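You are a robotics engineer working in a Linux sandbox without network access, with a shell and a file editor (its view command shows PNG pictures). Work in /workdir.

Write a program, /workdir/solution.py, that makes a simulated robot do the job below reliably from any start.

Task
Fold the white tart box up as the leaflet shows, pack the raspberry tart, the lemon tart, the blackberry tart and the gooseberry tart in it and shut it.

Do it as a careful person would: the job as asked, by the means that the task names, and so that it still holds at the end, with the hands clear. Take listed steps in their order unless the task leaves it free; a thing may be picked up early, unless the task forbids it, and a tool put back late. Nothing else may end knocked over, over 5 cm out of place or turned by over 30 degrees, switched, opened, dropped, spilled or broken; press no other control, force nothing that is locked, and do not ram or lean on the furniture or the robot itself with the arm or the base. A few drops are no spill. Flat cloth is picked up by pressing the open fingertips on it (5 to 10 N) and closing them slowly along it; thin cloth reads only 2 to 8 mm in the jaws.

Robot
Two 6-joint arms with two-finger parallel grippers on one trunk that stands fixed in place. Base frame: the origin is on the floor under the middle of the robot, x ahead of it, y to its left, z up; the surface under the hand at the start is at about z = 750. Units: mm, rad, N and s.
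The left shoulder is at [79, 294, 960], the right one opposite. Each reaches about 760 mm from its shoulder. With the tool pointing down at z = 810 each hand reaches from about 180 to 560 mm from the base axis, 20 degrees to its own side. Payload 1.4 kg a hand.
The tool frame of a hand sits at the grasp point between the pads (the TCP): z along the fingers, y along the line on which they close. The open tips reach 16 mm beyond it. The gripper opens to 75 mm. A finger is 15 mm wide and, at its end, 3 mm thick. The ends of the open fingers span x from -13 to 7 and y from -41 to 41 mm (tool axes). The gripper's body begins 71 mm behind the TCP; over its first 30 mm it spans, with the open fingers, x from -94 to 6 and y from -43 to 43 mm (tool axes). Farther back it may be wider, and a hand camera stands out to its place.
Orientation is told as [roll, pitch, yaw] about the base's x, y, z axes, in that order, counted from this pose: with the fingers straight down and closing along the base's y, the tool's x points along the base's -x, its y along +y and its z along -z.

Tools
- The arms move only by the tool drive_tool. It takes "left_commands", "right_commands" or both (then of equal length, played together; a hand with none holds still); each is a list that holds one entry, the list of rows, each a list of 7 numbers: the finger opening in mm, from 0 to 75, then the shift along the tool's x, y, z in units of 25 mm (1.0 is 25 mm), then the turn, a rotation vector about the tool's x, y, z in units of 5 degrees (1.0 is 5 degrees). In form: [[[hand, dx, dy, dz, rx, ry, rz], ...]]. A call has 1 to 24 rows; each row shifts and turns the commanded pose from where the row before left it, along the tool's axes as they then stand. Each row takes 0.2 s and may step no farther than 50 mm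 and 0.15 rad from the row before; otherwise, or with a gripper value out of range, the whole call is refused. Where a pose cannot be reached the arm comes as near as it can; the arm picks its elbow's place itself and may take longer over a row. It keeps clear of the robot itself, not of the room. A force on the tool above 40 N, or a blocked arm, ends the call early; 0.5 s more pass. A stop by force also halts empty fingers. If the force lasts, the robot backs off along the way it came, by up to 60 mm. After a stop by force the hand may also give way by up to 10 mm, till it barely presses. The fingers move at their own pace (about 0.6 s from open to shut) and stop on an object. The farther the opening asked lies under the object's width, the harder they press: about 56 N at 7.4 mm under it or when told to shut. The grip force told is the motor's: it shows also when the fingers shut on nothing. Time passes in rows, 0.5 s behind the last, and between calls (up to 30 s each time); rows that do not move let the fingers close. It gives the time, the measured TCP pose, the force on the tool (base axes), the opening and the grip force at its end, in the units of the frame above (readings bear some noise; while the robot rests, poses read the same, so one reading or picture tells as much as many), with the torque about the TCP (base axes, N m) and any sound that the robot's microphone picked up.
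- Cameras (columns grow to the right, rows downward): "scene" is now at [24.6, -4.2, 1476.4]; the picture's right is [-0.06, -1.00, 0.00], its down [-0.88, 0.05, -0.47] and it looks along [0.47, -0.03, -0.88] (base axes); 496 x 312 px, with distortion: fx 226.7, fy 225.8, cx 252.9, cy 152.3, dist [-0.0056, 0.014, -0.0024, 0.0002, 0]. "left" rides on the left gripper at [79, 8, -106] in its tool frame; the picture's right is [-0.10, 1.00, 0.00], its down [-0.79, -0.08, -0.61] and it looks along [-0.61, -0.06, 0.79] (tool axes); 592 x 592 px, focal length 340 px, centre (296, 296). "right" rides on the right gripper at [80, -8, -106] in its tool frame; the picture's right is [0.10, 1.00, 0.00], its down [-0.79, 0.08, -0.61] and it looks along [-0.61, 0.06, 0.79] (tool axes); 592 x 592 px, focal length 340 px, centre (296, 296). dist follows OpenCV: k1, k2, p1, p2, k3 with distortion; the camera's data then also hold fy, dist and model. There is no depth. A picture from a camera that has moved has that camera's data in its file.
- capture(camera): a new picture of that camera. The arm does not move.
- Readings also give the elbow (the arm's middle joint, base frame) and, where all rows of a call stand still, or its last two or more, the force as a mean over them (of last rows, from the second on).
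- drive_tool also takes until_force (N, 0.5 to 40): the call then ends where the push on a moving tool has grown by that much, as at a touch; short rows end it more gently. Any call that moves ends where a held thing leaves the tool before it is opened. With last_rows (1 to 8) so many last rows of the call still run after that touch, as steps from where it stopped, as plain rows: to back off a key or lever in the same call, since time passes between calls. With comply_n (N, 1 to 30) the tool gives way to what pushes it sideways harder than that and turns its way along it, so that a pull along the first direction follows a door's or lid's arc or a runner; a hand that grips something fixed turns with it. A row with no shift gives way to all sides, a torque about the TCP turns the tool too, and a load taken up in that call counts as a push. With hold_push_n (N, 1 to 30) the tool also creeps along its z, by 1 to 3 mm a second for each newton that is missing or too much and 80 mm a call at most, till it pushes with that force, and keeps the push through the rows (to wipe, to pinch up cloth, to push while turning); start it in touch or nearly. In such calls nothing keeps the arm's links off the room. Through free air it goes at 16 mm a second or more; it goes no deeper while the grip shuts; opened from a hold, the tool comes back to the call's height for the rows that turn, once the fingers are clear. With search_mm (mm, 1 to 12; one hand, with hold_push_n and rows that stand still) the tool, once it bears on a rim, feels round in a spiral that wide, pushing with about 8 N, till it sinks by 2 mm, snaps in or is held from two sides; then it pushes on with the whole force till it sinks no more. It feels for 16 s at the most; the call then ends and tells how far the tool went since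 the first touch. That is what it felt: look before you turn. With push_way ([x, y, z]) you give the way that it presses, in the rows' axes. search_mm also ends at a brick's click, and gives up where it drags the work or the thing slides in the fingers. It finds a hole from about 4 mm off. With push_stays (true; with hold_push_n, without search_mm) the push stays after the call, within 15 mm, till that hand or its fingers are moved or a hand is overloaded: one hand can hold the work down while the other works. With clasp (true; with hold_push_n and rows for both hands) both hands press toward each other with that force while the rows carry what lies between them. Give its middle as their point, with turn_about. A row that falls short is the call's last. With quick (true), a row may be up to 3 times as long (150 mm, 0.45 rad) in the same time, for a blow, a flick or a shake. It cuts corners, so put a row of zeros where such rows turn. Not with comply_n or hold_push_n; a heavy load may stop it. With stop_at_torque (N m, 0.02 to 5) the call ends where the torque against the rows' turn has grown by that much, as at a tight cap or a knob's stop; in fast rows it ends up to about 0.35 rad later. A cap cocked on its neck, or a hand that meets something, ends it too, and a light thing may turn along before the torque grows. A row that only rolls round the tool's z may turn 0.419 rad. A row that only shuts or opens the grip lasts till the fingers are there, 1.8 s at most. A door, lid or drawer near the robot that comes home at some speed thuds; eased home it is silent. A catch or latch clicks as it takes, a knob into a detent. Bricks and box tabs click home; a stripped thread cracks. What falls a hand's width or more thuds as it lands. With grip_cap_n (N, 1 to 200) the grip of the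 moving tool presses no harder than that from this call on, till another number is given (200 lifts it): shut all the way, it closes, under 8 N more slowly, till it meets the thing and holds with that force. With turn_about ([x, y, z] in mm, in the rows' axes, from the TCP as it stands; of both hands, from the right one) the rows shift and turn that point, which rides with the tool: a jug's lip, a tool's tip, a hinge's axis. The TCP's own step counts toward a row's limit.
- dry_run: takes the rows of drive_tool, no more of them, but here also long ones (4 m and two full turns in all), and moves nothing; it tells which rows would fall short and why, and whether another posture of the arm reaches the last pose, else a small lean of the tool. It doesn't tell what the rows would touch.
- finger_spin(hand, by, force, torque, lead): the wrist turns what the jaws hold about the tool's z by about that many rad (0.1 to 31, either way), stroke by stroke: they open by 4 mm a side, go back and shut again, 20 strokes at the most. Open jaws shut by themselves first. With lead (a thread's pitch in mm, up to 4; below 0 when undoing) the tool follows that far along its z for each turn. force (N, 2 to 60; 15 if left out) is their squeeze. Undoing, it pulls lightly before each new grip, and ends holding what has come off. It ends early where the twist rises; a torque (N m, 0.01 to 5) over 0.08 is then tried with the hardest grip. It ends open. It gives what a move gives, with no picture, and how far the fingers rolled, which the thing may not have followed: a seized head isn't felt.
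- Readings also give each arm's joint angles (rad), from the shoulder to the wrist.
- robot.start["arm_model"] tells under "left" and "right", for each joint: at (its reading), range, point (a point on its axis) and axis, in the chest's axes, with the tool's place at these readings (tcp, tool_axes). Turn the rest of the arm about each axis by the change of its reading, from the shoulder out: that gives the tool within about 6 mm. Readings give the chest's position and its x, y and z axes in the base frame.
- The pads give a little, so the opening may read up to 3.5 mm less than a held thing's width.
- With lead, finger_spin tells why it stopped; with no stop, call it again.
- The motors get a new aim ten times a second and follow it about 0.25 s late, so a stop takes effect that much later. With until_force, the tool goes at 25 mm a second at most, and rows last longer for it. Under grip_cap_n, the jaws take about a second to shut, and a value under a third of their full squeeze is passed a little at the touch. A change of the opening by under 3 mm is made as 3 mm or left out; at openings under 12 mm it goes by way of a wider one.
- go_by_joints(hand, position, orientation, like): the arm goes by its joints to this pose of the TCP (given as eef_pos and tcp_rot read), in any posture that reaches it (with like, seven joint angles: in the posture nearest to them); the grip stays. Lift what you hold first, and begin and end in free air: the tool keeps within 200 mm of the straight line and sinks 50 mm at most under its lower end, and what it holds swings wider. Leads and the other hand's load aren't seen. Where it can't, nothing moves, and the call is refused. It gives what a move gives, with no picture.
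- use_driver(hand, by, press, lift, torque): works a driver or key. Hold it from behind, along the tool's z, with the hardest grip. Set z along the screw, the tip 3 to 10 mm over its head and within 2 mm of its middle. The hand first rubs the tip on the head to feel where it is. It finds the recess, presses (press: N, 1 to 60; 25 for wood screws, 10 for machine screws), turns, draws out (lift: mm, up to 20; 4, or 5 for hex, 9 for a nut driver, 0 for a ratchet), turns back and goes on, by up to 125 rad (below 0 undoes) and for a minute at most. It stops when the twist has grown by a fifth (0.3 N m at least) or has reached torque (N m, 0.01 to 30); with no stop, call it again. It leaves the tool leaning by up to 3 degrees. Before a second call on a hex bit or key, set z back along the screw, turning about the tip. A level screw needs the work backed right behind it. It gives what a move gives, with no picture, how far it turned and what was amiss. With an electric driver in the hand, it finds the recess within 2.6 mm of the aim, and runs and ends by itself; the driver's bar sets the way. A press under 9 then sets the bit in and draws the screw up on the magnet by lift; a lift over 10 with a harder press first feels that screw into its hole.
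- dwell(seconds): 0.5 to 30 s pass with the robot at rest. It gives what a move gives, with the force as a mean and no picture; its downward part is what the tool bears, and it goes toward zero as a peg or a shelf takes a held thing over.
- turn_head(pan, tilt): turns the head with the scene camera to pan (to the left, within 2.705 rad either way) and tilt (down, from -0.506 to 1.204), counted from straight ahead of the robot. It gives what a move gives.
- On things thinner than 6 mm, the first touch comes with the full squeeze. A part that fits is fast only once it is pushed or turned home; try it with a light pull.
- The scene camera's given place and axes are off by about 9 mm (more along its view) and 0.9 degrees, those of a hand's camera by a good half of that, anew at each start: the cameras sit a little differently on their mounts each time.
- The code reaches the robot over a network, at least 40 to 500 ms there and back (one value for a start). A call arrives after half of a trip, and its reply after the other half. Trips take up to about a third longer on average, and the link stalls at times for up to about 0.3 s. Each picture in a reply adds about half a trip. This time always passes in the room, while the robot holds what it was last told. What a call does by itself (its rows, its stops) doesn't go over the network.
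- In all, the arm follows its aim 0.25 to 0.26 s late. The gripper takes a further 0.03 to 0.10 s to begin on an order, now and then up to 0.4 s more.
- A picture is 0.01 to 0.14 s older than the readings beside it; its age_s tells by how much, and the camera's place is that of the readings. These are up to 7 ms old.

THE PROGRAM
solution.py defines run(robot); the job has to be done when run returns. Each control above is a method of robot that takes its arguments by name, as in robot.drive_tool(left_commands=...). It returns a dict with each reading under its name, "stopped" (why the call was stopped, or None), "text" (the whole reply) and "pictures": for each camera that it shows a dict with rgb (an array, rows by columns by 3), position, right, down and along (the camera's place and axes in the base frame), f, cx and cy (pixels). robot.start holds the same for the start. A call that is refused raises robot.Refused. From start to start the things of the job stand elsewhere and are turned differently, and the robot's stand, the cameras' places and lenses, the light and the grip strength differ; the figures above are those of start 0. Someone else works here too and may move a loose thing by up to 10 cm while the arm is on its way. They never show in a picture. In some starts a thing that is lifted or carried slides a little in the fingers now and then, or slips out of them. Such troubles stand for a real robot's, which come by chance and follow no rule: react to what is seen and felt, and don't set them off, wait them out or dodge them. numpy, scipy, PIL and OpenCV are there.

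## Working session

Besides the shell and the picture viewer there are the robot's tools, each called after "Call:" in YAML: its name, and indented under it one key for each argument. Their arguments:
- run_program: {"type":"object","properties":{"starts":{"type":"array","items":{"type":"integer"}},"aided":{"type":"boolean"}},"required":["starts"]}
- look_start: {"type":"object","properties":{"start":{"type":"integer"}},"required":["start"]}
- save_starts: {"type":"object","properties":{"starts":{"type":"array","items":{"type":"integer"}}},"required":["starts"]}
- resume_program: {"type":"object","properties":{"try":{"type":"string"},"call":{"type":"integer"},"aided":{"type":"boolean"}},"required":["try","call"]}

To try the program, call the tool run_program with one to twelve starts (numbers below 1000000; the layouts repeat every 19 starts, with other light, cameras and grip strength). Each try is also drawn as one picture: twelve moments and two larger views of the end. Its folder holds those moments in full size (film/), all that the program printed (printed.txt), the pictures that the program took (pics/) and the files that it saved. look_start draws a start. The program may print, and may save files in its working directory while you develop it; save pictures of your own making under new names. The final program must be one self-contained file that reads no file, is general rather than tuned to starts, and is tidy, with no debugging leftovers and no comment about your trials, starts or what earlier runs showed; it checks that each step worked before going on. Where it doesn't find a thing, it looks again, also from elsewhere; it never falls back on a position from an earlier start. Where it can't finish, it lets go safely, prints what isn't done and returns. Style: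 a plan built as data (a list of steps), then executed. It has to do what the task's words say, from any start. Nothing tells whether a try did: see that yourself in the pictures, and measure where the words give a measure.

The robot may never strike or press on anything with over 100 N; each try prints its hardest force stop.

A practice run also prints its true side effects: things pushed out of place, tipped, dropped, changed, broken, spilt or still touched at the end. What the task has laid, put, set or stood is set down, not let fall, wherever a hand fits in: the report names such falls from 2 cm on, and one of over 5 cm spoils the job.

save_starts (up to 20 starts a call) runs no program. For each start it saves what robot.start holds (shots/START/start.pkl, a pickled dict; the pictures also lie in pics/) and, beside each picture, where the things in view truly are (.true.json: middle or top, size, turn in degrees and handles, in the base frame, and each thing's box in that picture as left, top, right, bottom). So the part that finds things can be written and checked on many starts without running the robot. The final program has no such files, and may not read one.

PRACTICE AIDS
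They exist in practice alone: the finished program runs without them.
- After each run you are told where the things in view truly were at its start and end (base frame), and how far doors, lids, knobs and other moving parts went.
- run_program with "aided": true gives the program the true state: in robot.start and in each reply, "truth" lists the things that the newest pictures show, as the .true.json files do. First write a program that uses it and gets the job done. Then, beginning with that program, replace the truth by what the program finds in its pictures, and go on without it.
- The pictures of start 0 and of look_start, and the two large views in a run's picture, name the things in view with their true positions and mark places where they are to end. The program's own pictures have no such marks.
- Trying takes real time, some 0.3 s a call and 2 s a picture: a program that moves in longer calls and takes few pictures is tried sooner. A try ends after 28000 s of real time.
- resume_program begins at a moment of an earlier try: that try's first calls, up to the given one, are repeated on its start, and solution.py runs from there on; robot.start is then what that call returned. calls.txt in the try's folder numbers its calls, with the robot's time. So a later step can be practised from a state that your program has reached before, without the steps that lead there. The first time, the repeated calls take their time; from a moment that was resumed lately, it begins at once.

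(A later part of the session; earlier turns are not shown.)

```bash
cd /workdir; sed -n '525,926p' fin/8_steps.py
```

```text
SLOTS = {"raspberry": (34, -36), "lemon": (-34, -36), "blackberry": (34, 32), "gooseberry": (-34, 32)}
TART_LEANS = (0, 10, 20, 28, 36)
TART_GRIP, TART_JAWS = 2.5, 46  # The jaws stop at this force, and in any case at this opening.
OVER_WALL, SHUTTING_PLACE = 67, (410, -130, 0)


def at_tart(middle, yaw, lean, width):
    """The fingers on both sides of a tart's rim."""
    rotation = attitude(yaw, lean)
    return Pose(np.r_[middle[:2], RIM] + rotation @ [3, 0, 10], rotation, width)


def tart_options(rig, middle, others, width):
    """Ways to stand round a tart, clear of the card and of the other tarts; the details are the leans."""
    choices = list(product(range(0, 360, 15), TART_LEANS))
    poses = [at_tart(middle, yaw, lean, width) for yaw, lean in choices]
    balls = np.array([pose.balls() for pose in poses])
    gaps = np.minimum(rig.shape.gap(balls + [0, 0, 5, 0]), rig.shape.gap(balls + [0, 0, 25, 0]))
    for other in others:
        beside_it = np.maximum(np.linalg.norm(balls[..., :2] - other[:2], axis=-1) - TART_RADIUS, 0)
        gaps = np.minimum(gaps, (np.hypot(beside_it, np.maximum(balls[..., 2] - RIM - 2, 0)) - balls[..., 3]).min(-1))
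    return [Option(hand, max(0, 9 - gap) + lean / 10, [pose.but(shift=OVER_WALL * EZ), pose], lean)
            for (_, lean), pose, gap in zip(choices, poses, gaps) for hand in HANDS if gap > -1]


def pick_options(rig, name):
    """Ways to take a tart where it is, each with all that speaks against it."""
    tarts = {other: rig.box.local(middle) for other, middle in rig.all_tarts().items()}
    middle = tarts.pop(name)
    options = tart_options(rig, middle, tarts.values(), 74) or tart_options(rig, middle, tarts.values(), 62)
    if not options:
        raise Trouble(f"there is no room round the {name} tart")
    outward = middle - rig.box.local(rig.sheet.origin)
    outward /= np.linalg.norm(outward[:2])
    high = rig.comfort([rig.box], [option._replace(poses=option.poses[:1]) for option in options], 5)[0]
    comfort = np.minimum(high, rig.comfort([rig.box], options, -30)[0])
    return [option._replace(cost=option.cost + AT_EASE - min(room, AT_EASE)
                            + 6 * abs(np.prod(outward @ option.poses[1].rotation @ [[0, 1], [1, 0], [0, 0]])))
            for option, room in zip(options, comfort)]


def place_options(rig, name, picks):
    """Ways to set a tart in its place, each burdened with the best way to take it with that hand and lean."""
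    others = [rig.packed.get(other, np.r_[SLOTS[other], RIM]) for other in SLOTS
              if other in rig.packed or list(SLOTS).index(other) < list(SLOTS).index(name)]
    shifts = plan_grid((0, 0), 8, 2, RIM).reshape(-1, 3)
    spots = shifts + np.r_[SLOTS[name], 0]
    crowding = sum(np.maximum(0, 66 - np.linalg.norm(spots - other, axis=1)) ** 2 for other in others)
    spot = spots[(crowding + 0.4 * (shifts ** 2).sum(1)).argmin()]
    burden = {(option.hand, option.detail): option.cost for option in sorted(picks, key=lambda option: -option.cost)}
    return [option._replace(cost=option.cost + burden[option.hand, option.detail])
            for option in tart_options(rig, spot, others, 62) if burden.get((option.hand, option.detail), np.inf) < 30]


def route(pick, place, width=TART_JAWS):
    """The way of a tart: low over the table, and just over the wall near the box."""
    poses = [pick.toward(place, share) for share in np.linspace(0, 1, 12)]
    return [pose.but(width=width, shift=EZ * np.interp(np.abs(pose.tip[:2]).max(), (140, 180), (OVER_WALL, 34)))
            for pose in poses]


def best_route(rig, name):
    picks = pick_options(rig, name)
    places = place_options(rig, name, picks)
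    if not places:
        raise Trouble(f"the {name} tart is out of reach")
    options = []
    for i in np.argsort(-rig.worth([rig.box], places)[0])[:12]:
        place = places[i]
        alike = sorted((pick for pick in picks if (pick.hand, pick.detail) == (place.hand, place.detail)),
                       key=lambda pick: pick.cost)[:8]
        for pick in alike:
            way = route(pick.poses[1], place.poses[1])
            turning = np.linalg.norm(rotvec(way[0].rotation.T @ way[-1].rotation))
            gap = rig.shape.gap(np.array([pose.but(width=55).balls() for pose in way])).min()
            options.append(Option(place.hand, place.cost + pick.cost - alike[0].cost + turning + 2 * max(0, 12 - gap),
                                  way + place.poses[1:], (pick.poses[1], place.poses[1])))
    return options[rig.worth([rig.box], options, -20)[0].argmax()]


def spot_tarts(rig, hand, near):
    """The tarts that a hand's camera sees about this point, in the box frame as that hand has it."""
    view, offset = rig.view(hand), rig.arms[hand].offset
    discs = [disc._replace(middle=disc.middle + offset)
             for disc in find_discs(view, rig.box.world(near) - offset, 130, TABLE + RIM - offset[2], 0.35)]
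    return {name: rig.box.local(middle) for name, middle in name_tarts(discs, rig.all_tarts()).items()}


def follow_tart(rig, hand, name):
    """Looks at a tart from above; says how far it is from where it was thought to be."""
    middle = rig.box.local(rig.tarts[name])
    seen = spot_tarts(rig, hand, middle).get(name)
    if seen is None:
        raise Trouble(f"the {name} tart is not where it should be")
    rig.tarts[name] = rig.box.world(seen)
    if np.abs(seen[:2] - SLOTS[name]).max() < 16:
        rig.packed[name] = seen
    return (seen - middle) * [1, 1, 0]


def holds_tart(rig, hand, least=0.6):
    return rig.width(hand) < 55 and rig.reply[hand + "_gripper_force"] > least


def make_ready(rig):
    """Slides the box to where the tarts can be set in and, if one place serves for both, the lid be shut."""
    find_tarts(rig, rig.survey())
    demands = [place_options(rig, name, pick_options(rig, name)) for name in FILLINGS if name not in rig.packed]
    demands = [options for options in demands if options]
    place = best_place(rig, demands + lid_demands(rig), SHUTTING_PLACE, 0.03, BASE)
    if min(rig.worth([place], options).max() for options in demands) < 5:
        place = best_place(rig, demands, SHUTTING_PLACE, 0.02, BASE)
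    bring(rig, place)


def pack(rig, name):
    """Takes a tart gently by its rim and sets it in its place in the box."""
    rig.tarts[name] = rig.all_tarts()[name]
    rig.packed.pop(name, None)
    find_tarts(rig, rig.survey())
    rig.inspect({})
    hand, _, _, (pick, place) = best_route(rig, name)
    rig.park(OTHER[hand])
    rig.travel(hand, pick.but(shift=(OVER_WALL + 15) * EZ))
    for height, most in ((50, 25), (24, 12)):
        shift = follow_tart(rig, hand, name)
        if name in rig.packed:
            return
        if np.linalg.norm(shift) > most:
            raise Trouble(f"the {name} tart has moved")
        pick = pick.but(shift=shift)
        rig.go(hand, pick.but(shift=height * EZ), speed=10, rest=1)
    rig.settle(hand, within=3)
    rig.go(hand, pick, speed=6, rest=1)
    rig.go(hand, pick.but(width=pick.width - 6), rest=1, cap=TART_GRIP)
    rig.go(hand, pick.but(width=TART_JAWS), rest=14)
    if not holds_tart(rig, hand, 1.3):
        rig.go(hand, pick.but(width=TART_JAWS - 3), rest=8)
    if not holds_tart(rig, hand, 1.0):
        raise Trouble(f"the {name} tart is not in the jaws")
    carry_tart(rig, hand, name, pick, place)
    follow_tart(rig, hand, name)
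    if name not in rig.packed:
        raise Trouble(f"the {name} tart is not in its place")


def carry_tart(rig, hand, name, pick, place):
    """Takes the tart in the jaws to the box; if that goes wrong while it is still held, it is put back."""
    arm, way, box = rig.arms[hand], route(pick, place, rig.goal(hand).width), rig.box
    arm.holding = True
    try:
        rig.go(hand, way[0], speed=7)
        rig.go(hand, *way, speed=16, spin=5, rest=1)
        if not rig.glance(hand):
            lookout = choose(rig, [Option(hand, -rise / 3, [pose.but(shift=rise * EZ)])
                                   for pose in way[:-4:-1] for rise in (20, 55)]).poses[0]
            rig.go(hand, lookout, speed=12, rest=1)
            rig.sight(hand, 110, 25)
            rig.go(hand, lookout, way[-1], speed=12)
        set_down(rig, hand, place)
    except Trouble:
        rig.pause(2)
        if arm.holding and holds_tart(rig, hand):
            way = [pose.seen_from(rig.box, box) for pose in way]
            reached = np.argmin([np.linalg.norm(pose.tip - rig.goal(hand).tip) for pose in way])
            rig.go(hand, *way[reached::-1], speed=16, spin=5)
            set_down(rig, hand, pick.seen_from(rig.box, box))
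        raise
    finally:
        rig.tarts[name] = rig.box.world(np.r_[rig.goal(hand).tip[:2], RIM])


def set_down(rig, hand, pose):
    """Lowers the tart in the jaws to this pose, lets it go and rises."""
    held = pose.but(width=rig.goal(hand).width)
    rig.go(hand, held.but(shift=(rig.goal(hand).tip[2] - pose.tip[2]) * EZ), held.but(shift=30 * EZ), speed=8, rest=1)
    rig.settle(hand, within=4)
    rig.go(hand, held.but(shift=8 * EZ), speed=6)
    rig.arms[hand].holding = False
    rig.go(hand, held, speed=3, rest=2)
    rig.go(hand, pose.but(width=62), rest=8)
    rig.go(hand, pose.but(width=62, shift=(OVER_WALL + 15) * EZ), speed=10, rest=1, cap=200)


def check_tarts(rig):
    """Looks into the box once more; a tart that is not seen in its place is seen to."""
    rig.inspect({})
    lookouts = [Option(hand, lean / 10, [at_tart(np.zeros(2), yaw, lean, 75).but(shift=130 * EZ)])
                for hand, yaw, lean in product(HANDS, range(0, 360, 30), TART_LEANS)]
    hand, _, (pose,), _ = choose(rig, [option for option in lookouts if rig.shape.gap(option.poses[0].balls()) > 25])
    rig.park(OTHER[hand])
    rig.travel(hand, pose)
    seen = spot_tarts(rig, hand, np.zeros(3))
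    for name in FILLINGS:
        if name not in seen or np.abs(seen[name][:2] - SLOTS[name]).max() > 20:
            pack(rig, name)


# ---------------------------------------------------------------- the lid


def slanted(slope, sideways, yaw):
    """A hand whose fingers point down and by slope toward the box's front."""
    return about(EX, slope) @ about(EY, -sideways) @ attitude(yaw)


def lid_options(rig):
    """Ways for a finger tip to raise the lid from behind and bring it over until the wings are between the sides.

    Each row has the angles of the back wall and the lid, how far from its crease the lid is pushed, and the way gone.
    A lid that already leans over is pushed near its crease, so that its wings can ride over the back ears.
    """
    wall, lid = rig.shape["back wall"], max(rig.shape["lid"], 0)
    rows = [(wall - 8, 0, 152, 0), (wall + 10, 3, 160, 0.1), (65, 8, 160, 0.3), (90, 12, 152, 0.5), (91, 30, 130, 0.6),
            (91, 48, 104, 0.7), (91, 62, 90, 0.8)]
    if lid > 35:
        rows = [(back, over, max(30, 90 * gone - 15), gone) for back, over, _, gone in rows]
    stages = [with_lid(rig.shape, np.clip(back, wall - 8, 91), max(over, lid)) for back, over, _, _ in rows]
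    options = []
    for yaw, first, middle, sideways in product(range(0, 360, 45), (50, 70), (30, 45, 60), (0, 25, 40, 55)):
        slopes = np.interp([row[3] for row in rows], (0, 0.5, 1), (first, middle, 38))
        poses = [Pose(stage.point("lid", (-20 * gone, PANELS["lid"].hinge[1] - far, -2)), slanted(slope, sideways, yaw))
                 for stage, (_, _, far, gone), slope in zip(stages, rows, slopes)]
        gap = min(stage.gap(pose.but(shift=-4 * stage.places["lid"][0][:, 2]).balls()) for stage, pose in zip(stages, poses))
        if gap > -4:
            options.append(Option("right", (70 - first + abs(45 - middle)) / 10 + max(0, sideways - 40) / 5,
                                  [poses[0].back(50)] + poses))
    return options


def stop_options(rig, hand, spot, slopes, way_in, lids):
    """Ways to stand the finger tips, better apart than together, against a wall and clear of the lid at these angles."""
    options, stages = [], [with_lid(rig.shape, 90, lid, 60) for lid in lids]
    for slope, sideways, yaw in product(slopes, (0, 20, 40), range(0, 360, 45)):
        apart = yaw % 180 == 90 and not sideways
        pose = Pose(spot, slanted(slope, sideways, yaw), 50 * apart)
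        gap = min(stage.gap(pose.balls()[8:]) for stage in stages)
        if gap > 8:
            options.append(Option(hand, max(0, 20 - gap) / 2 + 4 * (not apart) + sideways / 20,
                                  [pose.but(shift=shift) for shift in way_in] + [pose]))
    return options


def tuck_options(rig):
    """Ways for one finger to hold the lid down while the other folds the flap until that lies flat on it, and leads it in.

    Each row has the lid's rise, the hand's roll against it, how far the front tip is past the crease, the opening,
    and the pushes along the lid and down. The front finger lets go before it rises, or it would lift the flap.
    """
    rows = ((23, 21, 40, 74, 0, 0), (23, 21, 16, 72, 0, 0), (23, 24, 5, 64, 2, 1), (23, 25, -4, 58, 4, 2),
            (23, 25, -8, 55, 5, 2), (15, 24, -5, 58, 4, 3), (8, 22, -3, 58, 3, 4),
            (5.5, 14, 14, 74, 1, 3), (3, 4, 18, 75, 0, 2), (0, -5, 19, 75, 0, 0))
    options = []
    for sideways, yaw in [*product((-15, 0, 15, 30), (0, 180)), (-30, 180), (40, 0), (50, 0)]:
        poses = []
        for rise, roll, past, width, along, down in rows:
            rise = rise if rise > 20 else max(rise - 1.5 * (rig.attempt % 3), 0)
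            lid = with_lid(rig.shape, 88, 92 - rise)
            middle = lid.point("lid", (0, PANELS["flap"].hinge[1] - past + width / 2 * cos(roll), width / 2 * sin(roll)))
            poses.append(Pose(middle, slanted(rise - roll, sideways, yaw), width,
                              along * lid.places["lid"][0][:, 1] - down * EZ))
        options.append(Option("left", abs(sideways) / 7, [poses[0].but(shift=40 * EZ), *poses, poses[-1].but(shift=50 * EZ)]))
    return options


def lid_demands(rig):
    return [lid_options(rig), tuck_options(rig),
            stop_options(rig, "left", (0, 96, 34), (-57, -54, -45), [(0, 15, 30), (0, 8, 0)], (48, 55, 62)),
            stop_options(rig, "right", (0, -95, 48), (35, 45), [(0, -35, 30), (0, -28, 0)], (78,))]


def with_lid(shape, *angles):
    return shape.but(dict(zip((*HINGES, "flap"), angles)))


def see_lid(rig):
    """Finds how the lid stands: roughly with the head's camera, then from nearby. No tart shows through a lid."""
    def doubt_lid():
        back, lid = (rig.shape[hinge] for hinge in HINGES)
        rig.other_shapes = [with_lid(rig.shape, min(back + more, 90), min(lid + more, 92)) for more in (-12, 12)]

    def merit(fit):
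        lid = view.silhouette(fit.box, fit.shape, fit.pose, ["lid"])
        return fit.support() + 0.4 * fit.covering(fit.shape) - 5 * (fillings & lid).sum()

    doubt_lid()
    rig.park(*HANDS)
    view, loose = rig.view("scene"), min(rig.shape["flap"], 66)
    fillings = opened(view.tone < -0.5, 4)
    untucked = (31, 0), (45, 0), (45, 17), (48, 33), (49, 44), (68, 45), (86, 45), (86, 68)
    guesses = [with_lid(rig.shape, *angles, loose) for angles in untucked]
    guesses += [with_lid(rig.shape, *angles) for angles in ((52, 55, loose), (52, 55, 0), (87, 83, 100), (88, 92, 92))]
    box = max((align(view, rig.box, guess, 130, 25) for guess in guesses), key=merit).box
    fit = max((Fit(view, box, guess, [8, 8, 3], dict.fromkeys(HINGES, 5.0)).refine(20, 14, 9, 6, 4, 3) for guess in guesses),
              key=merit)
    rig.box, rig.shape = fit.box, fit.shape
    for name in WINGS if is_tucked(fit.shape) else ():
        inside, outside = (fit.shape.but({name: angle}) for angle in (95, 0))
        rig.shape = rig.shape.but({name: 0 if fit.covering(outside) > fit.covering(inside) + 120 else 95})
    doubt_lid()
    rig.inspect({name: (rig.shape[name] - 16, min(rig.shape[name] + 16, 96)) for name in HINGES}, 14, 4)
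    rig.other_shapes = []


def lower_lid(rig):
    """Brings the lid over with one hand while the other keeps the box from sliding, and guides the flap in."""
    lids, tucks, fronts, backs = demands = lid_demands(rig)
    if min(rig.worth([rig.box], options).max() for options in demands) < 5:
        arrange(rig, demands, SHUTTING_PLACE, 0.06, BASE)
    pairs = [(tuck, choose(rig, beside(rig, lids, tuck._replace(poses=tuck.poses[:2]), slice(-1, None)))) for tuck in tucks]
    tuck, lid = max(pairs, key=lambda pair: rig.worth([rig.box], pair).min())
    front, back = choose(rig, beside(rig, fronts, lid)), choose(rig, beside(rig, backs, tuck))
    rig.park("right")
    rig.travel("left", front.poses[0])
    rig.go("left", *front.poses, speed=6, rest=1)
    if rig.lag("left") > 12:
        raise Trouble("the front wall is not where it should be")
    rig.travel("right", lid.poses[0])
    try:
        raise_lid(rig, lid.poses)
        rig.go("left", front.poses[-1].but(shift=(0, 45, 20)))
        rig.travel("left", tuck.poses[0], -1)
        rig.go("left", tuck.poses[1], speed=6, rest=2)
        if rig.lag("left") > 14:
            rig.go("left", tuck.poses[0].but(shift=(0, 50, 0)), speed=12)
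            raise Trouble("the lid is not where it should be")
    except Trouble:
        reached = np.argmin([np.linalg.norm(pose.tip - rig.goal("right").tip) for pose in lid.poses])
        rig.go("right", *lid.poses[reached::-1], speed=12, spin=5)
        rig.shape = with_lid(rig.shape, 43, 25)
        raise
    rig.shape = with_lid(rig.shape, 88, 69)
    rig.go("right", lid.poses[-1].but(shift=(0, -30, 30)))
    rig.travel("right", back.poses[0], -1)
    rig.go("right", *back.poses[1:], speed=8)
    *folding, flat = tuck.poses[2:6]
    rig.go("left", *folding, flat, speed=3, spin=3)
    rig.go("right", back.poses[-1].but(push=(0, 11, -3)))
    rig.go("left", flat.but(shift=-5 * EY), speed=3, rest=3)
    felt = (rig.where("left").tip - flat.tip) * EY
    rig.go("left", *(pose.but(shift=felt) for pose in tuck.poses[5:8]), speed=3, spin=3, rest=2)
    rig.settle("left", EZ, 2)
    rig.go("right", back.poses[-1].but(push=(0, 3, -2)))
    rig.go("left", *(pose.but(shift=felt) for pose in tuck.poses[8:-1]), speed=3, spin=3, rest=6)
    rig.go("right", *back.poses[::-1], speed=8)
    rig.go("left", tuck.poses[-1].but(shift=felt), speed=6)
    rig.shape = with_lid(rig.shape, 88, 92, 92)


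def raise_lid(rig, poses):
    """Pushes the lid up and over with the right hand, and feels whether a wing catches."""
    for part in (poses[1:-3], *([pose] for pose in poses[-3:])):
        rig.go("right", *part, speed=8, spin=4, rest=2)
        if rig.lag("right") > 13:
            raise Trouble("a wing has caught on the box")
    rig.shape = with_lid(rig.shape, 90, max(62, rig.shape["lid"]))


def press_lid(rig):
    """Presses the lid down level with a finger tip."""
    spots = [Pose((0, 58, 51), slanted(slope, sideways, yaw))
             for slope, sideways, yaw in product((0, -20), (0, 20, 40), range(0, 360, 45))]
    hand, _, (above, level), _ = choose(rig, [Option(hand, 30 * (1 + spot.rotation[2, 2]), [spot.but(shift=60 * EZ), spot])
                                              for spot in spots for hand in HANDS])
    rig.park(OTHER[hand])
    rig.travel(hand, above)
    rig.go(hand, level, speed=5, rest=2)
    rig.go(hand, level.but(push=-4 * EZ), rest=12)
    rig.go(hand, level.but(shift=14 * EZ), speed=5)
    rig.go(hand, above)
    rig.shape = with_lid(rig.shape, 88, 92, 92)


def is_tucked(shape):
    return shape["flap"] >= 80 and shape["back wall"] + shape["lid"] > 150


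def mend_lid(rig):
    """Bends a wing or the flap again that has given way."""
    if sum(rig.shape[hinge] for hinge in HINGES) < 85:
        rig.inspect(dict.fromkeys(WINGS, (0, 116)))
        for name in WINGS:
            if rig.shape[name] < 85:
                bend_wing(rig, name)
    rig.inspect({"flap": (-20, 84)})
    if rig.shape["flap"] < 45:
        fold_flap(rig, "flap", FLAP_FOLD, SHUTTING_PLACE)


def shut_lid(rig):
    """Shuts the lid from wherever it stands, and looks whether it has stayed shut."""
    if rig.attempt in (1, 3) and sum(rig.shape[hinge] for hinge in HINGES) < 125:
        mend_lid(rig)
    for action in (lower_lid, press_lid)[is_tucked(rig.shape):]:
        action(rig)
        see_lid(rig)
        if not is_tucked(rig.shape):
            raise Trouble("the flap is not inside the front wall")
    if min(rig.shape[name] for name in WINGS) < 45:
        raise Trouble("a wing has stayed outside")
    if sum(rig.shape[hinge] for hinge in HINGES) < 177 - 2 * rig.attempt:
        raise Trouble("the lid does not lie level")
```

```bash
cd /workdir; cat fin/3_vision.py; cat fin/9_plan.py
```

```text
# ---------------------------------------------------------------- seeing


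def project(points, pose, focal, centre):
    local = (points - pose[0]) @ pose[1]
    return local[..., :2] / np.maximum(local[..., 2:], 1e-3) * focal + centre


class View:
    """A picture without distortion, its camera's pose and how unsure that is (rad, mm)."""

    def __init__(self, picture):
        self.focal = float(picture["f"])
        self.centre = np.array([picture["cx"], picture["cy"]], float)
        self.rgb = np.ascontiguousarray(picture["rgb"])
        if "dist" in picture:
            lens = np.array([[self.focal, 0, self.centre[0]], [0, picture["fy"], self.centre[1]], [0, 0, 1]])
            plain = np.array([[self.focal, 0, self.centre[0]], [0, self.focal, self.centre[1]], [0, 0, 1]])
            self.rgb = cv2.undistort(self.rgb, lens, np.array(picture["dist"], float), None, plain)
        axes = np.array([picture["right"], picture["down"], picture["along"]]).T
        self.pose, self.spread = (np.array(picture["position"], float), orthonormal(axes)), np.repeat([0.02, 5.0], 3)
        self.size = np.array(self.rgb.shape[1::-1])
        light = np.log(cv2.GaussianBlur(self.rgb.astype(np.float32), (0, 0), 0.7) + 10)
        # Green and blue against red: these tell the card from the wood also in shadows.
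        self.tint = light[..., 1:] - light[..., :1]
        bright = light.max(2)
        self.dark = cv2.dilate((bright < np.percentile(bright, 75) - 1.0).astype(np.uint8), np.ones((3, 3), np.uint8)) > 0
        self.hidden, self.backed = np.zeros(self.rgb.shape[:2], bool), np.ones(self.rgb.shape[:2], bool)
        self.tone, self.wood, self.white = None, np.array([-0.22, -0.6]), np.array([-0.08, -0.2])

    def project(self, points, pose=None):
        return project(points, pose or self.pose, self.focal, self.centre)

    def at(self, image, pixels):
        """An image's values at these pixels, or at the nearest ones in it."""
        columns, rows = np.moveaxis(np.clip(pixels + 0.5, 0, self.size - 1).astype(int), -1, 0)
        return image[rows, columns]

    def shows(self, points, pose=None, border=4):
        """Whether points lie in the picture and not behind the robot."""
        pixels = self.project(points, pose)
        return ((pixels > border) & (pixels < self.size - 1 - border)).all(-1) & ~self.at(self.hidden, pixels)

    def hide(self, balls):
        """Marks what these balls cover."""
        mask, depths = self.hidden.astype(np.uint8), (balls[:, :3] - self.pose[0]) @ self.pose[1][:, 2]
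        for pixel, depth, radius in zip(self.project(balls[:, :3]), depths, balls[:, 3]):
            if depth > radius + 5:
                stretch = np.hypot(1, np.linalg.norm(pixel - self.centre) / self.focal)
                if stretch < 3:
                    size = int(self.focal * radius * stretch / np.sqrt(depth ** 2 - radius ** 2)) + 1
                    cv2.circle(mask, (int(pixel[0]), int(pixel[1])), size, 1, -1)
        self.hidden = mask > 0

    def back(self, is_wood):
        """Finds the pixels with bare table behind them."""
        pixels = np.stack(np.meshgrid(*(np.arange(3.5, count, 8) for count in self.size)), -1)
        rays = np.dstack([(pixels - self.centre) / self.focal, np.ones(pixels.shape[:2])]) @ self.pose[1].T
        wood = is_wood(self.pose[0] + rays * (TABLE - self.pose[0][2]) / np.minimum(rays[..., 2:], -1e-3))
        self.backed = cv2.resize(wood.astype(np.uint8), tuple(self.size), interpolation=cv2.INTER_NEAREST) > 0

    def grade(self, is_wood, usual=None):
        """Sets the tone: 0 for wood, 1 for card. Where one of them hardly shows, the camera's usual tints serve."""
        self.back(is_wood)
        tints = self.tint[self.backed & ~self.hidden & ~self.dark & (self.tint[..., 1] > -1.1)]
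        if len(tints) > 500:
            level = np.percentile(tints[:, 1], [8, 97]).mean()
            self.wood, self.white = (np.median(tints[side * (tints[:, 1] - level) >= 0], 0) for side in (-1, 1))
        if usual is not None and (len(tints) <= 500 or np.abs([self.wood, self.white] - usual).max() > 0.12):
            self.wood, self.white = usual
        self.tone = (self.tint[..., 1] - self.wood[1]) / max(self.white[1] - self.wood[1], 0.15)

    @cached_property
    def votes(self):
        """For each pixel, from -1 to 1, how much it speaks for card standing before the table."""
        votes = np.clip((self.tone - 0.45) * 5, -1, 1) * ~(self.hidden | self.dark)
        return np.where(self.backed, votes, np.minimum(votes, 0))

    def bright_part(self, box, shape, pose=None):
        """The pixels that are sure to look like card."""
        shaded = shape.shaded(box.local((pose or self.pose)[0]))
        return self.silhouette(box, shape, pose) & ~self.silhouette(box, shape, pose, shaded)

    def silhouette(self, box, shape, pose=None, names=PANELS):
        """The pixels that the card covers."""
        position, rotation = pose or self.pose
        mask = np.zeros(self.hidden.shape, np.uint8)
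        for faces in shape.solids(names):
            corners = [corner for face in faces for corner in in_front(box.world(face), position, rotation[:, 2])]
            if len(corners) > 2:
                pixels = np.round(self.project(np.array(corners), pose) * 4).astype(np.int32)
                cv2.fillConvexPoly(mask, cv2.convexHull(pixels), 1, shift=2)
        return mask > 0


def in_front(polygon, position, along):
    """The part of a polygon that lies before a camera."""
    depth = (polygon - position) @ along - 15
    kept = []
    for i in range(len(polygon)):
        if depth[i - 1] * depth[i] < 0:
            kept.append(polygon[i] + (polygon[i - 1] - polygon[i]) * depth[i] / (depth[i] - depth[i - 1]))
        if depth[i] >= 0:
            kept.append(polygon[i])
    return kept


class Outline:
    """Those edge samples of the card that a camera sees against the background or against a shaded face."""

    def __init__(self, view, pose, box, shape, skip=()):
        points, out, normals = shape.edges()

        def pixels_of(shift):
            return view.project(box.world(points + shift), pose)

        pixels = pixels_of(0)
        tangent = pixels_of(np.cross(out, normals)) - pixels
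        length = np.linalg.norm(tangent, axis=1) + 1e-9
        across = np.c_[-tangent[:, 1], tangent[:, 0]] / length[:, None]
        across *= np.sign(((pixels_of(out) - pixels) * across).sum(1))[:, None]
        points = points + normals * np.sign(((pixels_of(normals) - pixels) * across).sum(1))[:, None] * CARD / 2
        pixels, shaded = pixels_of(0), shape.shaded(box.local(pose[0]))
        covered, shade = view.silhouette(box, shape, pose), view.silhouette(box, shape, pose, shaded)

        def all_in(mask, *offsets):
            return np.all([view.at(mask, pixels + offset * across) for offset in offsets], 0)

        depth = (box.world(points) - pose[0]) @ pose[1][:, 2]
        seen = view.shows(box.world(points), pose, 8) & (depth > 30) & ~np.isin(OWNERS, list(skip))
        rim = np.isin(OWNERS, shaded) & all_in(covered & ~shade, 2, 4) & all_in(shade, -2)
        seen &= rim | all_in(~covered & ~view.dark, 2, 4)
        backed, doubtful = (rim | all_in(view.backed, 3))[seen], all_in(shade, -2)[seen]
        across[rim] *= -1
        self.points, self.pixels, self.across, self.owners = points[seen], pixels[seen], across[seen], OWNERS[seen]
        self.scale, self.sure = view.focal / depth[seen], backed & ~doubtful
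        self.weight = np.minimum(length[seen], 1.0) * np.where(backed, 1.0, 0.3) * np.where(doubtful, 0.6, 1.0)

    def nearest_steps(self, view, reach):
        """The strongest step from card to wood within reach (pixels) of each sample, and a weight for it."""
        offsets = np.arange(-reach - 1.5, reach + 4.01, 0.25)
        line = self.pixels[:, None] + self.across[:, None] * offsets[None, :, None]
        profile = np.maximum(map_coordinates(view.tone, [line[..., 1], line[..., 0]], order=1, mode="nearest"), -0.15)
        steps = profile[:, :-22] - profile[:, 12:-10]
        best, height = steps.argmax(1), steps.max(1)
        inner, beyond = (profile[np.arange(len(best)), best + more] for more in (0, 22))
        true = (height > 0.12) & (inner > 0.25) & (inner - beyond > 0.06) & (best > 0) & (best < steps.shape[1] - 1)
        return self.pixels + self.across * offsets[best + 6][:, None], np.clip(height / 0.45, 0, 1) * true


class Fit:
    """The card's place and folds and the camera's pose, fitted to the card's edges in a picture.

    slack tells how unsure the place is (mm, mm, degrees), loose how unsure the named creases are (degrees).
    """

    def __init__(self, view, box, shape, slack, loose=(), skip=()):
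        self.view, self.pose, self.box, self.shape = view, view.pose, box, shape
        self.loose, self.skip = dict(loose), skip
        self.first = np.r_[box.values, [shape[name] for name in self.loose]]
        self.prior = np.r_[slack, list(self.loose.values()), view.spread] ** -2.0
        self.covariance, self.share, self.length = np.diag(1 / self.prior), 0.0, 0.0
        self.owners, self.scores = OWNERS[:0], np.zeros(0)

    def support(self):
        """The length of outline that is seen, less what should be seen and isn't and less for a far move."""
        moved = self.departure(0)[:3] ** 2 @ self.prior[:3]
        return self.length * (2.5 - 1.5 / max(self.share, 0.1)) - 40 * moved

    def evidence(self, names):
        """The part of the support that these panels give."""
        return self.scores[np.isin(self.owners, names)].sum()

    def departure(self, change):
        """How far all unknowns have come from their first guesses."""
        own = np.r_[self.box.values, np.array([self.shape[name] for name in self.loose]) + change] - self.first
        return np.r_[own, rotvec(self.pose[1] @ self.view.pose[1].T), self.pose[0] - self.view.pose[0]]

    def motions(self, outline):
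        """How each loose crease moves each sample."""
        motions = np.zeros(outline.points.shape + (len(self.loose),))
        for k, name in enumerate(self.loose):
            motions[..., k] = self.shape.motion(name, outline.points, outline.owners)
        return motions

    def misses(self, outline, found, motions, change):
        """How far the samples lie from the steps found for them, and how the unknowns move them."""
        (position, rotation), across = self.pose, outline.across
        points = self.box.world(outline.points + motions @ change)
        local = (points - position) @ rotation
        pull = np.c_[across, -(across * local[:, :2]).sum(1) / local[:, 2]] / local[:, 2:] @ rotation.T
        pull *= self.view.focal
        jac = np.c_[pull[:, :2], np.radians(np.cross(points - self.box.origin, pull)[:, 2]),
                    np.einsum("ni,nik->nk", pull @ self.box.rotation, motions),
                    np.cross(pull, points - position), -pull]
        return ((self.view.project(points, self.pose) - found) * across).sum(1), jac

    def refine(self, *reaches):
        """Draws the outline onto the edges within ever smaller reaches (mm)."""
        for reach in reaches:
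            outline = Outline(self.view, self.pose, self.box, self.shape, self.skip)
            if len(outline.points) < 10:
                self.share = self.length = 0.0
                break
            pixels = max(2.5, round(reach * np.median(outline.scale)))
            found, weight = outline.nearest_steps(self.view, pixels)
            motions, change = self.motions(outline), np.zeros(len(self.loose))
            for _ in range(3):
                miss, jac = self.misses(outline, found, motions, change)
                trust = weight * outline.weight / (4 + 4 * (miss / max(pixels / 4, 0.8, outline.scale.mean() * 0.7)) ** 2)
                self.covariance = np.linalg.inv(np.diag(self.prior) + jac.T @ (jac * trust[:, None]))
                step = -self.covariance @ (self.prior * self.departure(change) + jac.T @ (trust * miss))
                self.box, change = Frame(*(self.box.values + step[:3])), change + step[3:-6]
                self.pose = self.pose[0] + step[-3:], turn(step[-6:-3]) @ self.pose[1]
            hits = (np.abs(miss) < 1.0 + outline.scale) & (weight > 0)
            self.length, self.share = 4.0 * hits.sum(), hits.sum() / max((hits | outline.sure).sum(), 20)
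            self.owners, self.scores = outline.owners, np.where(hits, 4.0, -6.0 * outline.sure)
            self.shape = self.shape.but({name: self.shape[name] + more for name, more in zip(self.loose, change)})
        return self

    def foresee(self):
        """How unsure the place (mm) and creases (degrees) would stay after this picture, and the outline's length."""
        outline = Outline(self.view, self.pose, self.box, self.shape)
        jac = self.misses(outline, outline.pixels, self.motions(outline), np.zeros(len(self.loose)))[1]
        weight = outline.weight * (outline.weight > 0.3)
        information = np.diag(self.prior) + jac.T @ (jac * weight[:, None]) / 16
        return np.sqrt(np.diag(np.linalg.inv(information))[:-6]), 4 * weight.sum()

    def covering(self, shape):
        """How many more pixels of card than of wood this shape covers."""
        return self.view.votes[self.view.bright_part(self.box, shape, self.pose)].sum()

    def likely(self, shape, name, angles):
        """The three of these angles of a crease at which the card covers more card and less wood than nearby."""
        totals = np.array([self.covering(shape.but({name: angle})) for angle in angles])
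        peaks = np.flatnonzero((totals >= np.r_[totals[1:], -np.inf]) & (totals > np.r_[-np.inf, totals[:-1]]))
        return angles[peaks[np.argsort(-totals[peaks])[:3]]]


def spread_of(reach, step):
    return np.arange(-round(reach / step), round(reach / step) + 1) * step


def align(view, box, shape, reach, swing, skip=()):
    """Fits the card in one picture when it may have slid by reach (mm) and turned by swing (degrees)."""
    slack, outline = [reach, reach, swing], Outline(view, view.pose, box, shape, skip)
    if len(outline.points) < 10:
        return Fit(view, box, shape, slack, skip=skip)
    scale = np.percentile(outline.scale, 75)
    step = max(min(reach / 8, 14), 2 / scale)
    some = slice(None, None, len(outline.points) // 100 + 1)
    outward = np.c_[outline.across, np.zeros(len(outline.across))] @ view.pose[1].T @ box.rotation
    outward *= (0.8 * step * scale / outline.scale)[:, None]
    pairs = np.array([outline.points - outward, outline.points + outward])[:, some]
    pivot = np.average(outline.points, 0, outline.scale ** 2) * [1, 1, 0]
    smooth = cv2.GaussianBlur(np.clip(view.tone, 0.2, 0.7), (0, 0), 0.4 * step * scale)
    smooth[view.hidden] = smooth[[0, -1]] = smooth[:, [0, -1]] = np.nan
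    shifts = np.array([(x, y, 0) for x, y in product(spread_of(reach, step), repeat=2)])
    places, scores = [], []
    for yaw in box.values[2] + spread_of(swing, step / 2.8):
        origins = box.world(pivot) + shifts - about(EZ, yaw) @ pivot
        inner, outer = view.at(smooth, view.project((pairs @ about(EZ, yaw).T)[:, None] + origins[:, None]))
        scores.append(np.nan_to_num(inner - outer) @ outline.weight[some])
        places.append(np.c_[origins[:, :2], np.full(len(origins), yaw)])
    places, scores = np.concatenate(places), np.concatenate(scores)
    fits = [Fit(view, box, shape, slack, skip=skip).refine(8, 5, 3, 2, 2)]
    while len(fits) < 5 and not (len(fits) > 1 and reach < 50 and fits[-1].share > 0.85):
        best = places[scores.argmax()]
        scores[np.linalg.norm((places - best) * [1, 1, 2.8], axis=1) < 2.5 * step] = -np.inf
        fits.append(Fit(view, box, shape, slack, skip=skip))
        fits[-1].box = Frame(*best)
        fits[-1].refine(2 * step, 1.2 * step, 0.7 * step, 2, 2)
    return max(fits, key=Fit.support)


def locate(view, box, shape, reach, swing, unsure):
    """Fits the card in a picture; unsure gives the range of angles for creases that may be anywhere."""
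    if 4 < shape["back wall"] < 75:
        unsure = {"back wall": (shape["back wall"] - 15, shape["back wall"] + 12)} | unsure
    loose = {name: 2.5 for name, panel in PANELS.items() if panel.parent and (shape[name] or shape[panel.parent])}
    loose |= {"lid": 5.0} if "back wall" in unsure else {}
    loose |= dict.fromkeys(unsure, 8.0)
    skip = {kin for name in unsure for kin in family(name)}
    rough = max((align(view, box, shape, reach, swing, left_out) for left_out in [(), skip][:1 + bool(skip)]),
                key=Fit.support)

    def attempt(guess, start):
        fit = Fit(view, box, guess, [reach, reach, swing], loose)
        fit.box, fit.pose = start.box, start.pose
        return fit.refine(7, 5, 3, 2, 2)

    def merit(fit):
        return fit.support() - 3 * sum(min(abs(fit.shape[name] - shape[name]), 30) for name in unsure)

    best = attempt(shape, rough)
    for name, (low, high) in unsure.items():
        angles = [*rough.likely(best.shape, name, np.arange(low, high + 1, 4.0))]
        angles += range(int(low), int(high) + 1, 12) if "wing" in name else []
        guesses = [best.shape.but({name: angle}) for angle in angles if abs(angle - best.shape[name]) > 3]
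        fits, least = [attempt(guess, rough) for guess in guesses], best.evidence(family(name)) + 20
        best = max([best] + [fit for fit in fits if fit.evidence(family(name)) > least], key=merit)
        if best.share < 0.85 and len(family(name)) > 1:
            guesses = [best.shape.but({name: angle}) for angle in np.arange(low, high + 1, 6.0)]
            best = max([best] + [attempt(guess, align(view, box, guess, reach, swing)) for guess in guesses], key=merit)
    tones = view.tone[view.bright_part(best.box, best.shape, best.pose) & ~view.hidden & ~view.dark]
    as_expected = not unsure and reach <= 25 and best.box.distance(box) < 8
    least_share, least_length = (0.5, 60) if as_expected else (0.7, min(60 + 2 * reach, 160))
    if best.share < least_share or best.length < least_length or (tones > 0.45).sum() < 0.55 * len(tones):
        raise Trouble("the box is not where it should be")
    return best


def ambiguity(view, box, shape, unsure):
    """How easily the creases' angles may be taken for quite other ones in this view."""
    own, total = view.silhouette(box, shape), 0.0
    pixel = (np.linalg.norm(box.origin - view.pose[0]) / view.focal) ** 2
    for name, (low, high) in unsure.items():
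        others = [view.silhouette(box, shape.but({name: angle})) for angle in np.arange(low, high + 1, 12)
                  if abs(angle - shape[name]) > 15]
        areas = [((other != own) & view.backed & ~view.hidden).sum() * pixel for other in others]
        total += 1500 / (min(areas, default=np.inf) + 200)
    return total


def find_finger_tips(pictures):
    """The pixels of the two open finger tips, from pictures with changing backgrounds."""
    value = np.median([cv2.GaussianBlur(rgb.max(2).astype(np.float32), (0, 0), 0.6) for rgb in pictures], 0)
    tips = []
    for left in (140, 330):
        window = cv2.resize(value[210:330, left:left + 120], None, fx=4, fy=4, interpolation=cv2.INTER_LINEAR)
        level = (np.percentile(window, 4) + np.percentile(window, 70)) / 2
        _, labels = cv2.connectedComponents((window < level).astype(np.uint8))
        lowest = labels[-1][labels[-1] > 0]
        if not len(lowest):
            return None
        rows, columns = np.nonzero(labels == np.bincount(lowest).argmax())
        if rows.min() < 8:
            return None
        tips.append([left + (columns[rows <= rows.min() + 10].mean() - 1.5) / 4, 210 + (rows.min() - 2) / 4])
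    return np.array(tips)
# ---------------------------------------------------------------- the plan

# wanted: the least angles that creases must keep for the step to count; moved: the creases that it may leave anywhere;
# look: how to see what a failed attempt has left, if the usual way does not serve.
Step = namedtuple("Step", "name action arguments wanted moved look", defaults=[(), {}, (), None])
EARS = ("far front ear", "far back ear", "near back ear", "near front ear")
PLAN = [
    Step("find the blank and the tarts", find_things),
    Step("learn the arms' errors", calibrate),
    Step("stand one side up", stand_sides, (1,), moved=SIDES),
    Step("stand the other side up", stand_sides, (2,), moved=SIDES),
    Step("turn the four ears in", fold_ears, (EARS,), dict.fromkeys(EARS, 60)),
    Step("raise the front wall", tip_box, ("front wall", 78, 96, 35, (390, -275, 5)), {"front wall": 24}),
    Step("bend the wall top over", bend_wall_top, (), {"wall top": 42}, ("front wall",)),
    Step("lock the inner wall", hem, moved=("front wall", "wall top", "inner wall")),
    Step("raise the back wall", raise_back_wall, (), {"back wall": 18}),
    Step("start the near wing", bend_wing, ("near wing",), {"near wing": 48}),
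    *(Step(f"bend the {name}", bend_wing, (name,), {name: 72}) for name in WINGS[::-1]),
    *(Step(f"press the {name} in", press_wing, (name,), {name: 94}) for name in WINGS),
    Step("fold the flap in", fold_flap, ("flap", FLAP_FOLD, SHUTTING_PLACE), {"flap": 55}),
    Step("set the box ready", make_ready),
    *(Step(f"pack the {name} tart", pack, (name,)) for name in FILLINGS),
    Step("see that all four are in", check_tarts),
    Step("shut the lid", shut_lid, look=see_lid),
]


def let_go(rig):
    """Opens the hands where they are and draws them back into free air."""
    for hand, arm in rig.arms.items():
        arm.holding = False
        if not rig.is_parked(hand):
            with suppress(Trouble):
                pose = rig.where(hand)
                wide = pose.but(width=min(max(pose.width + 14, 60), 75))
                rig.go(hand, pose.but(width=pose.width + 14), wide, rest=3, cap=200)
                rig.go(hand, wide.back(45), wide.back(45).but(shift=25 * EZ), speed=10)


def recover(rig, step):
    """Lets go and looks how things stand; says whether that has become clear."""
    let_go(rig)
    names = [name for name in (*step.wanted, *step.moved) if name not in SIDES + EARS or rig.shape[name] < 77]
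    unsure = {name: (-22 if name in EARS else 0, step.wanted.get(name, 74) + 28) for name in names}
    with suppress(Trouble):
        if step.look:
            step.look(rig)
        elif rig.tints:
            rig.survey(unsure)
            rig.inspect(unsure, 20, 6)
        return True
    return False


def carry_out(rig, step):
    """Tries a step until it is seen to have worked; says whether it has."""
    for attempt in range(5):
        rig.attempt = attempt
        try:
            step.action(rig, *step.arguments)
        except Trouble as trouble:
            print(f"{step.name}: {trouble}")
            if not (recover(rig, step) and step.wanted):
                continue
        if all(rig.shape[name] >= least - 2 * attempt for name, least in step.wanted.items()):
            return True
    return False


def run(robot):
    rig = Rig(robot)
    for i, step in enumerate(PLAN):
        if not carry_out(rig, step):
            let_go(rig)
            print("Not done:", "; ".join(rest.name for rest in PLAN[i:]))
            break
    else:
        print("The box is folded, packed and shut.")
    with suppress(Trouble):
        rig.park(*HANDS)
```

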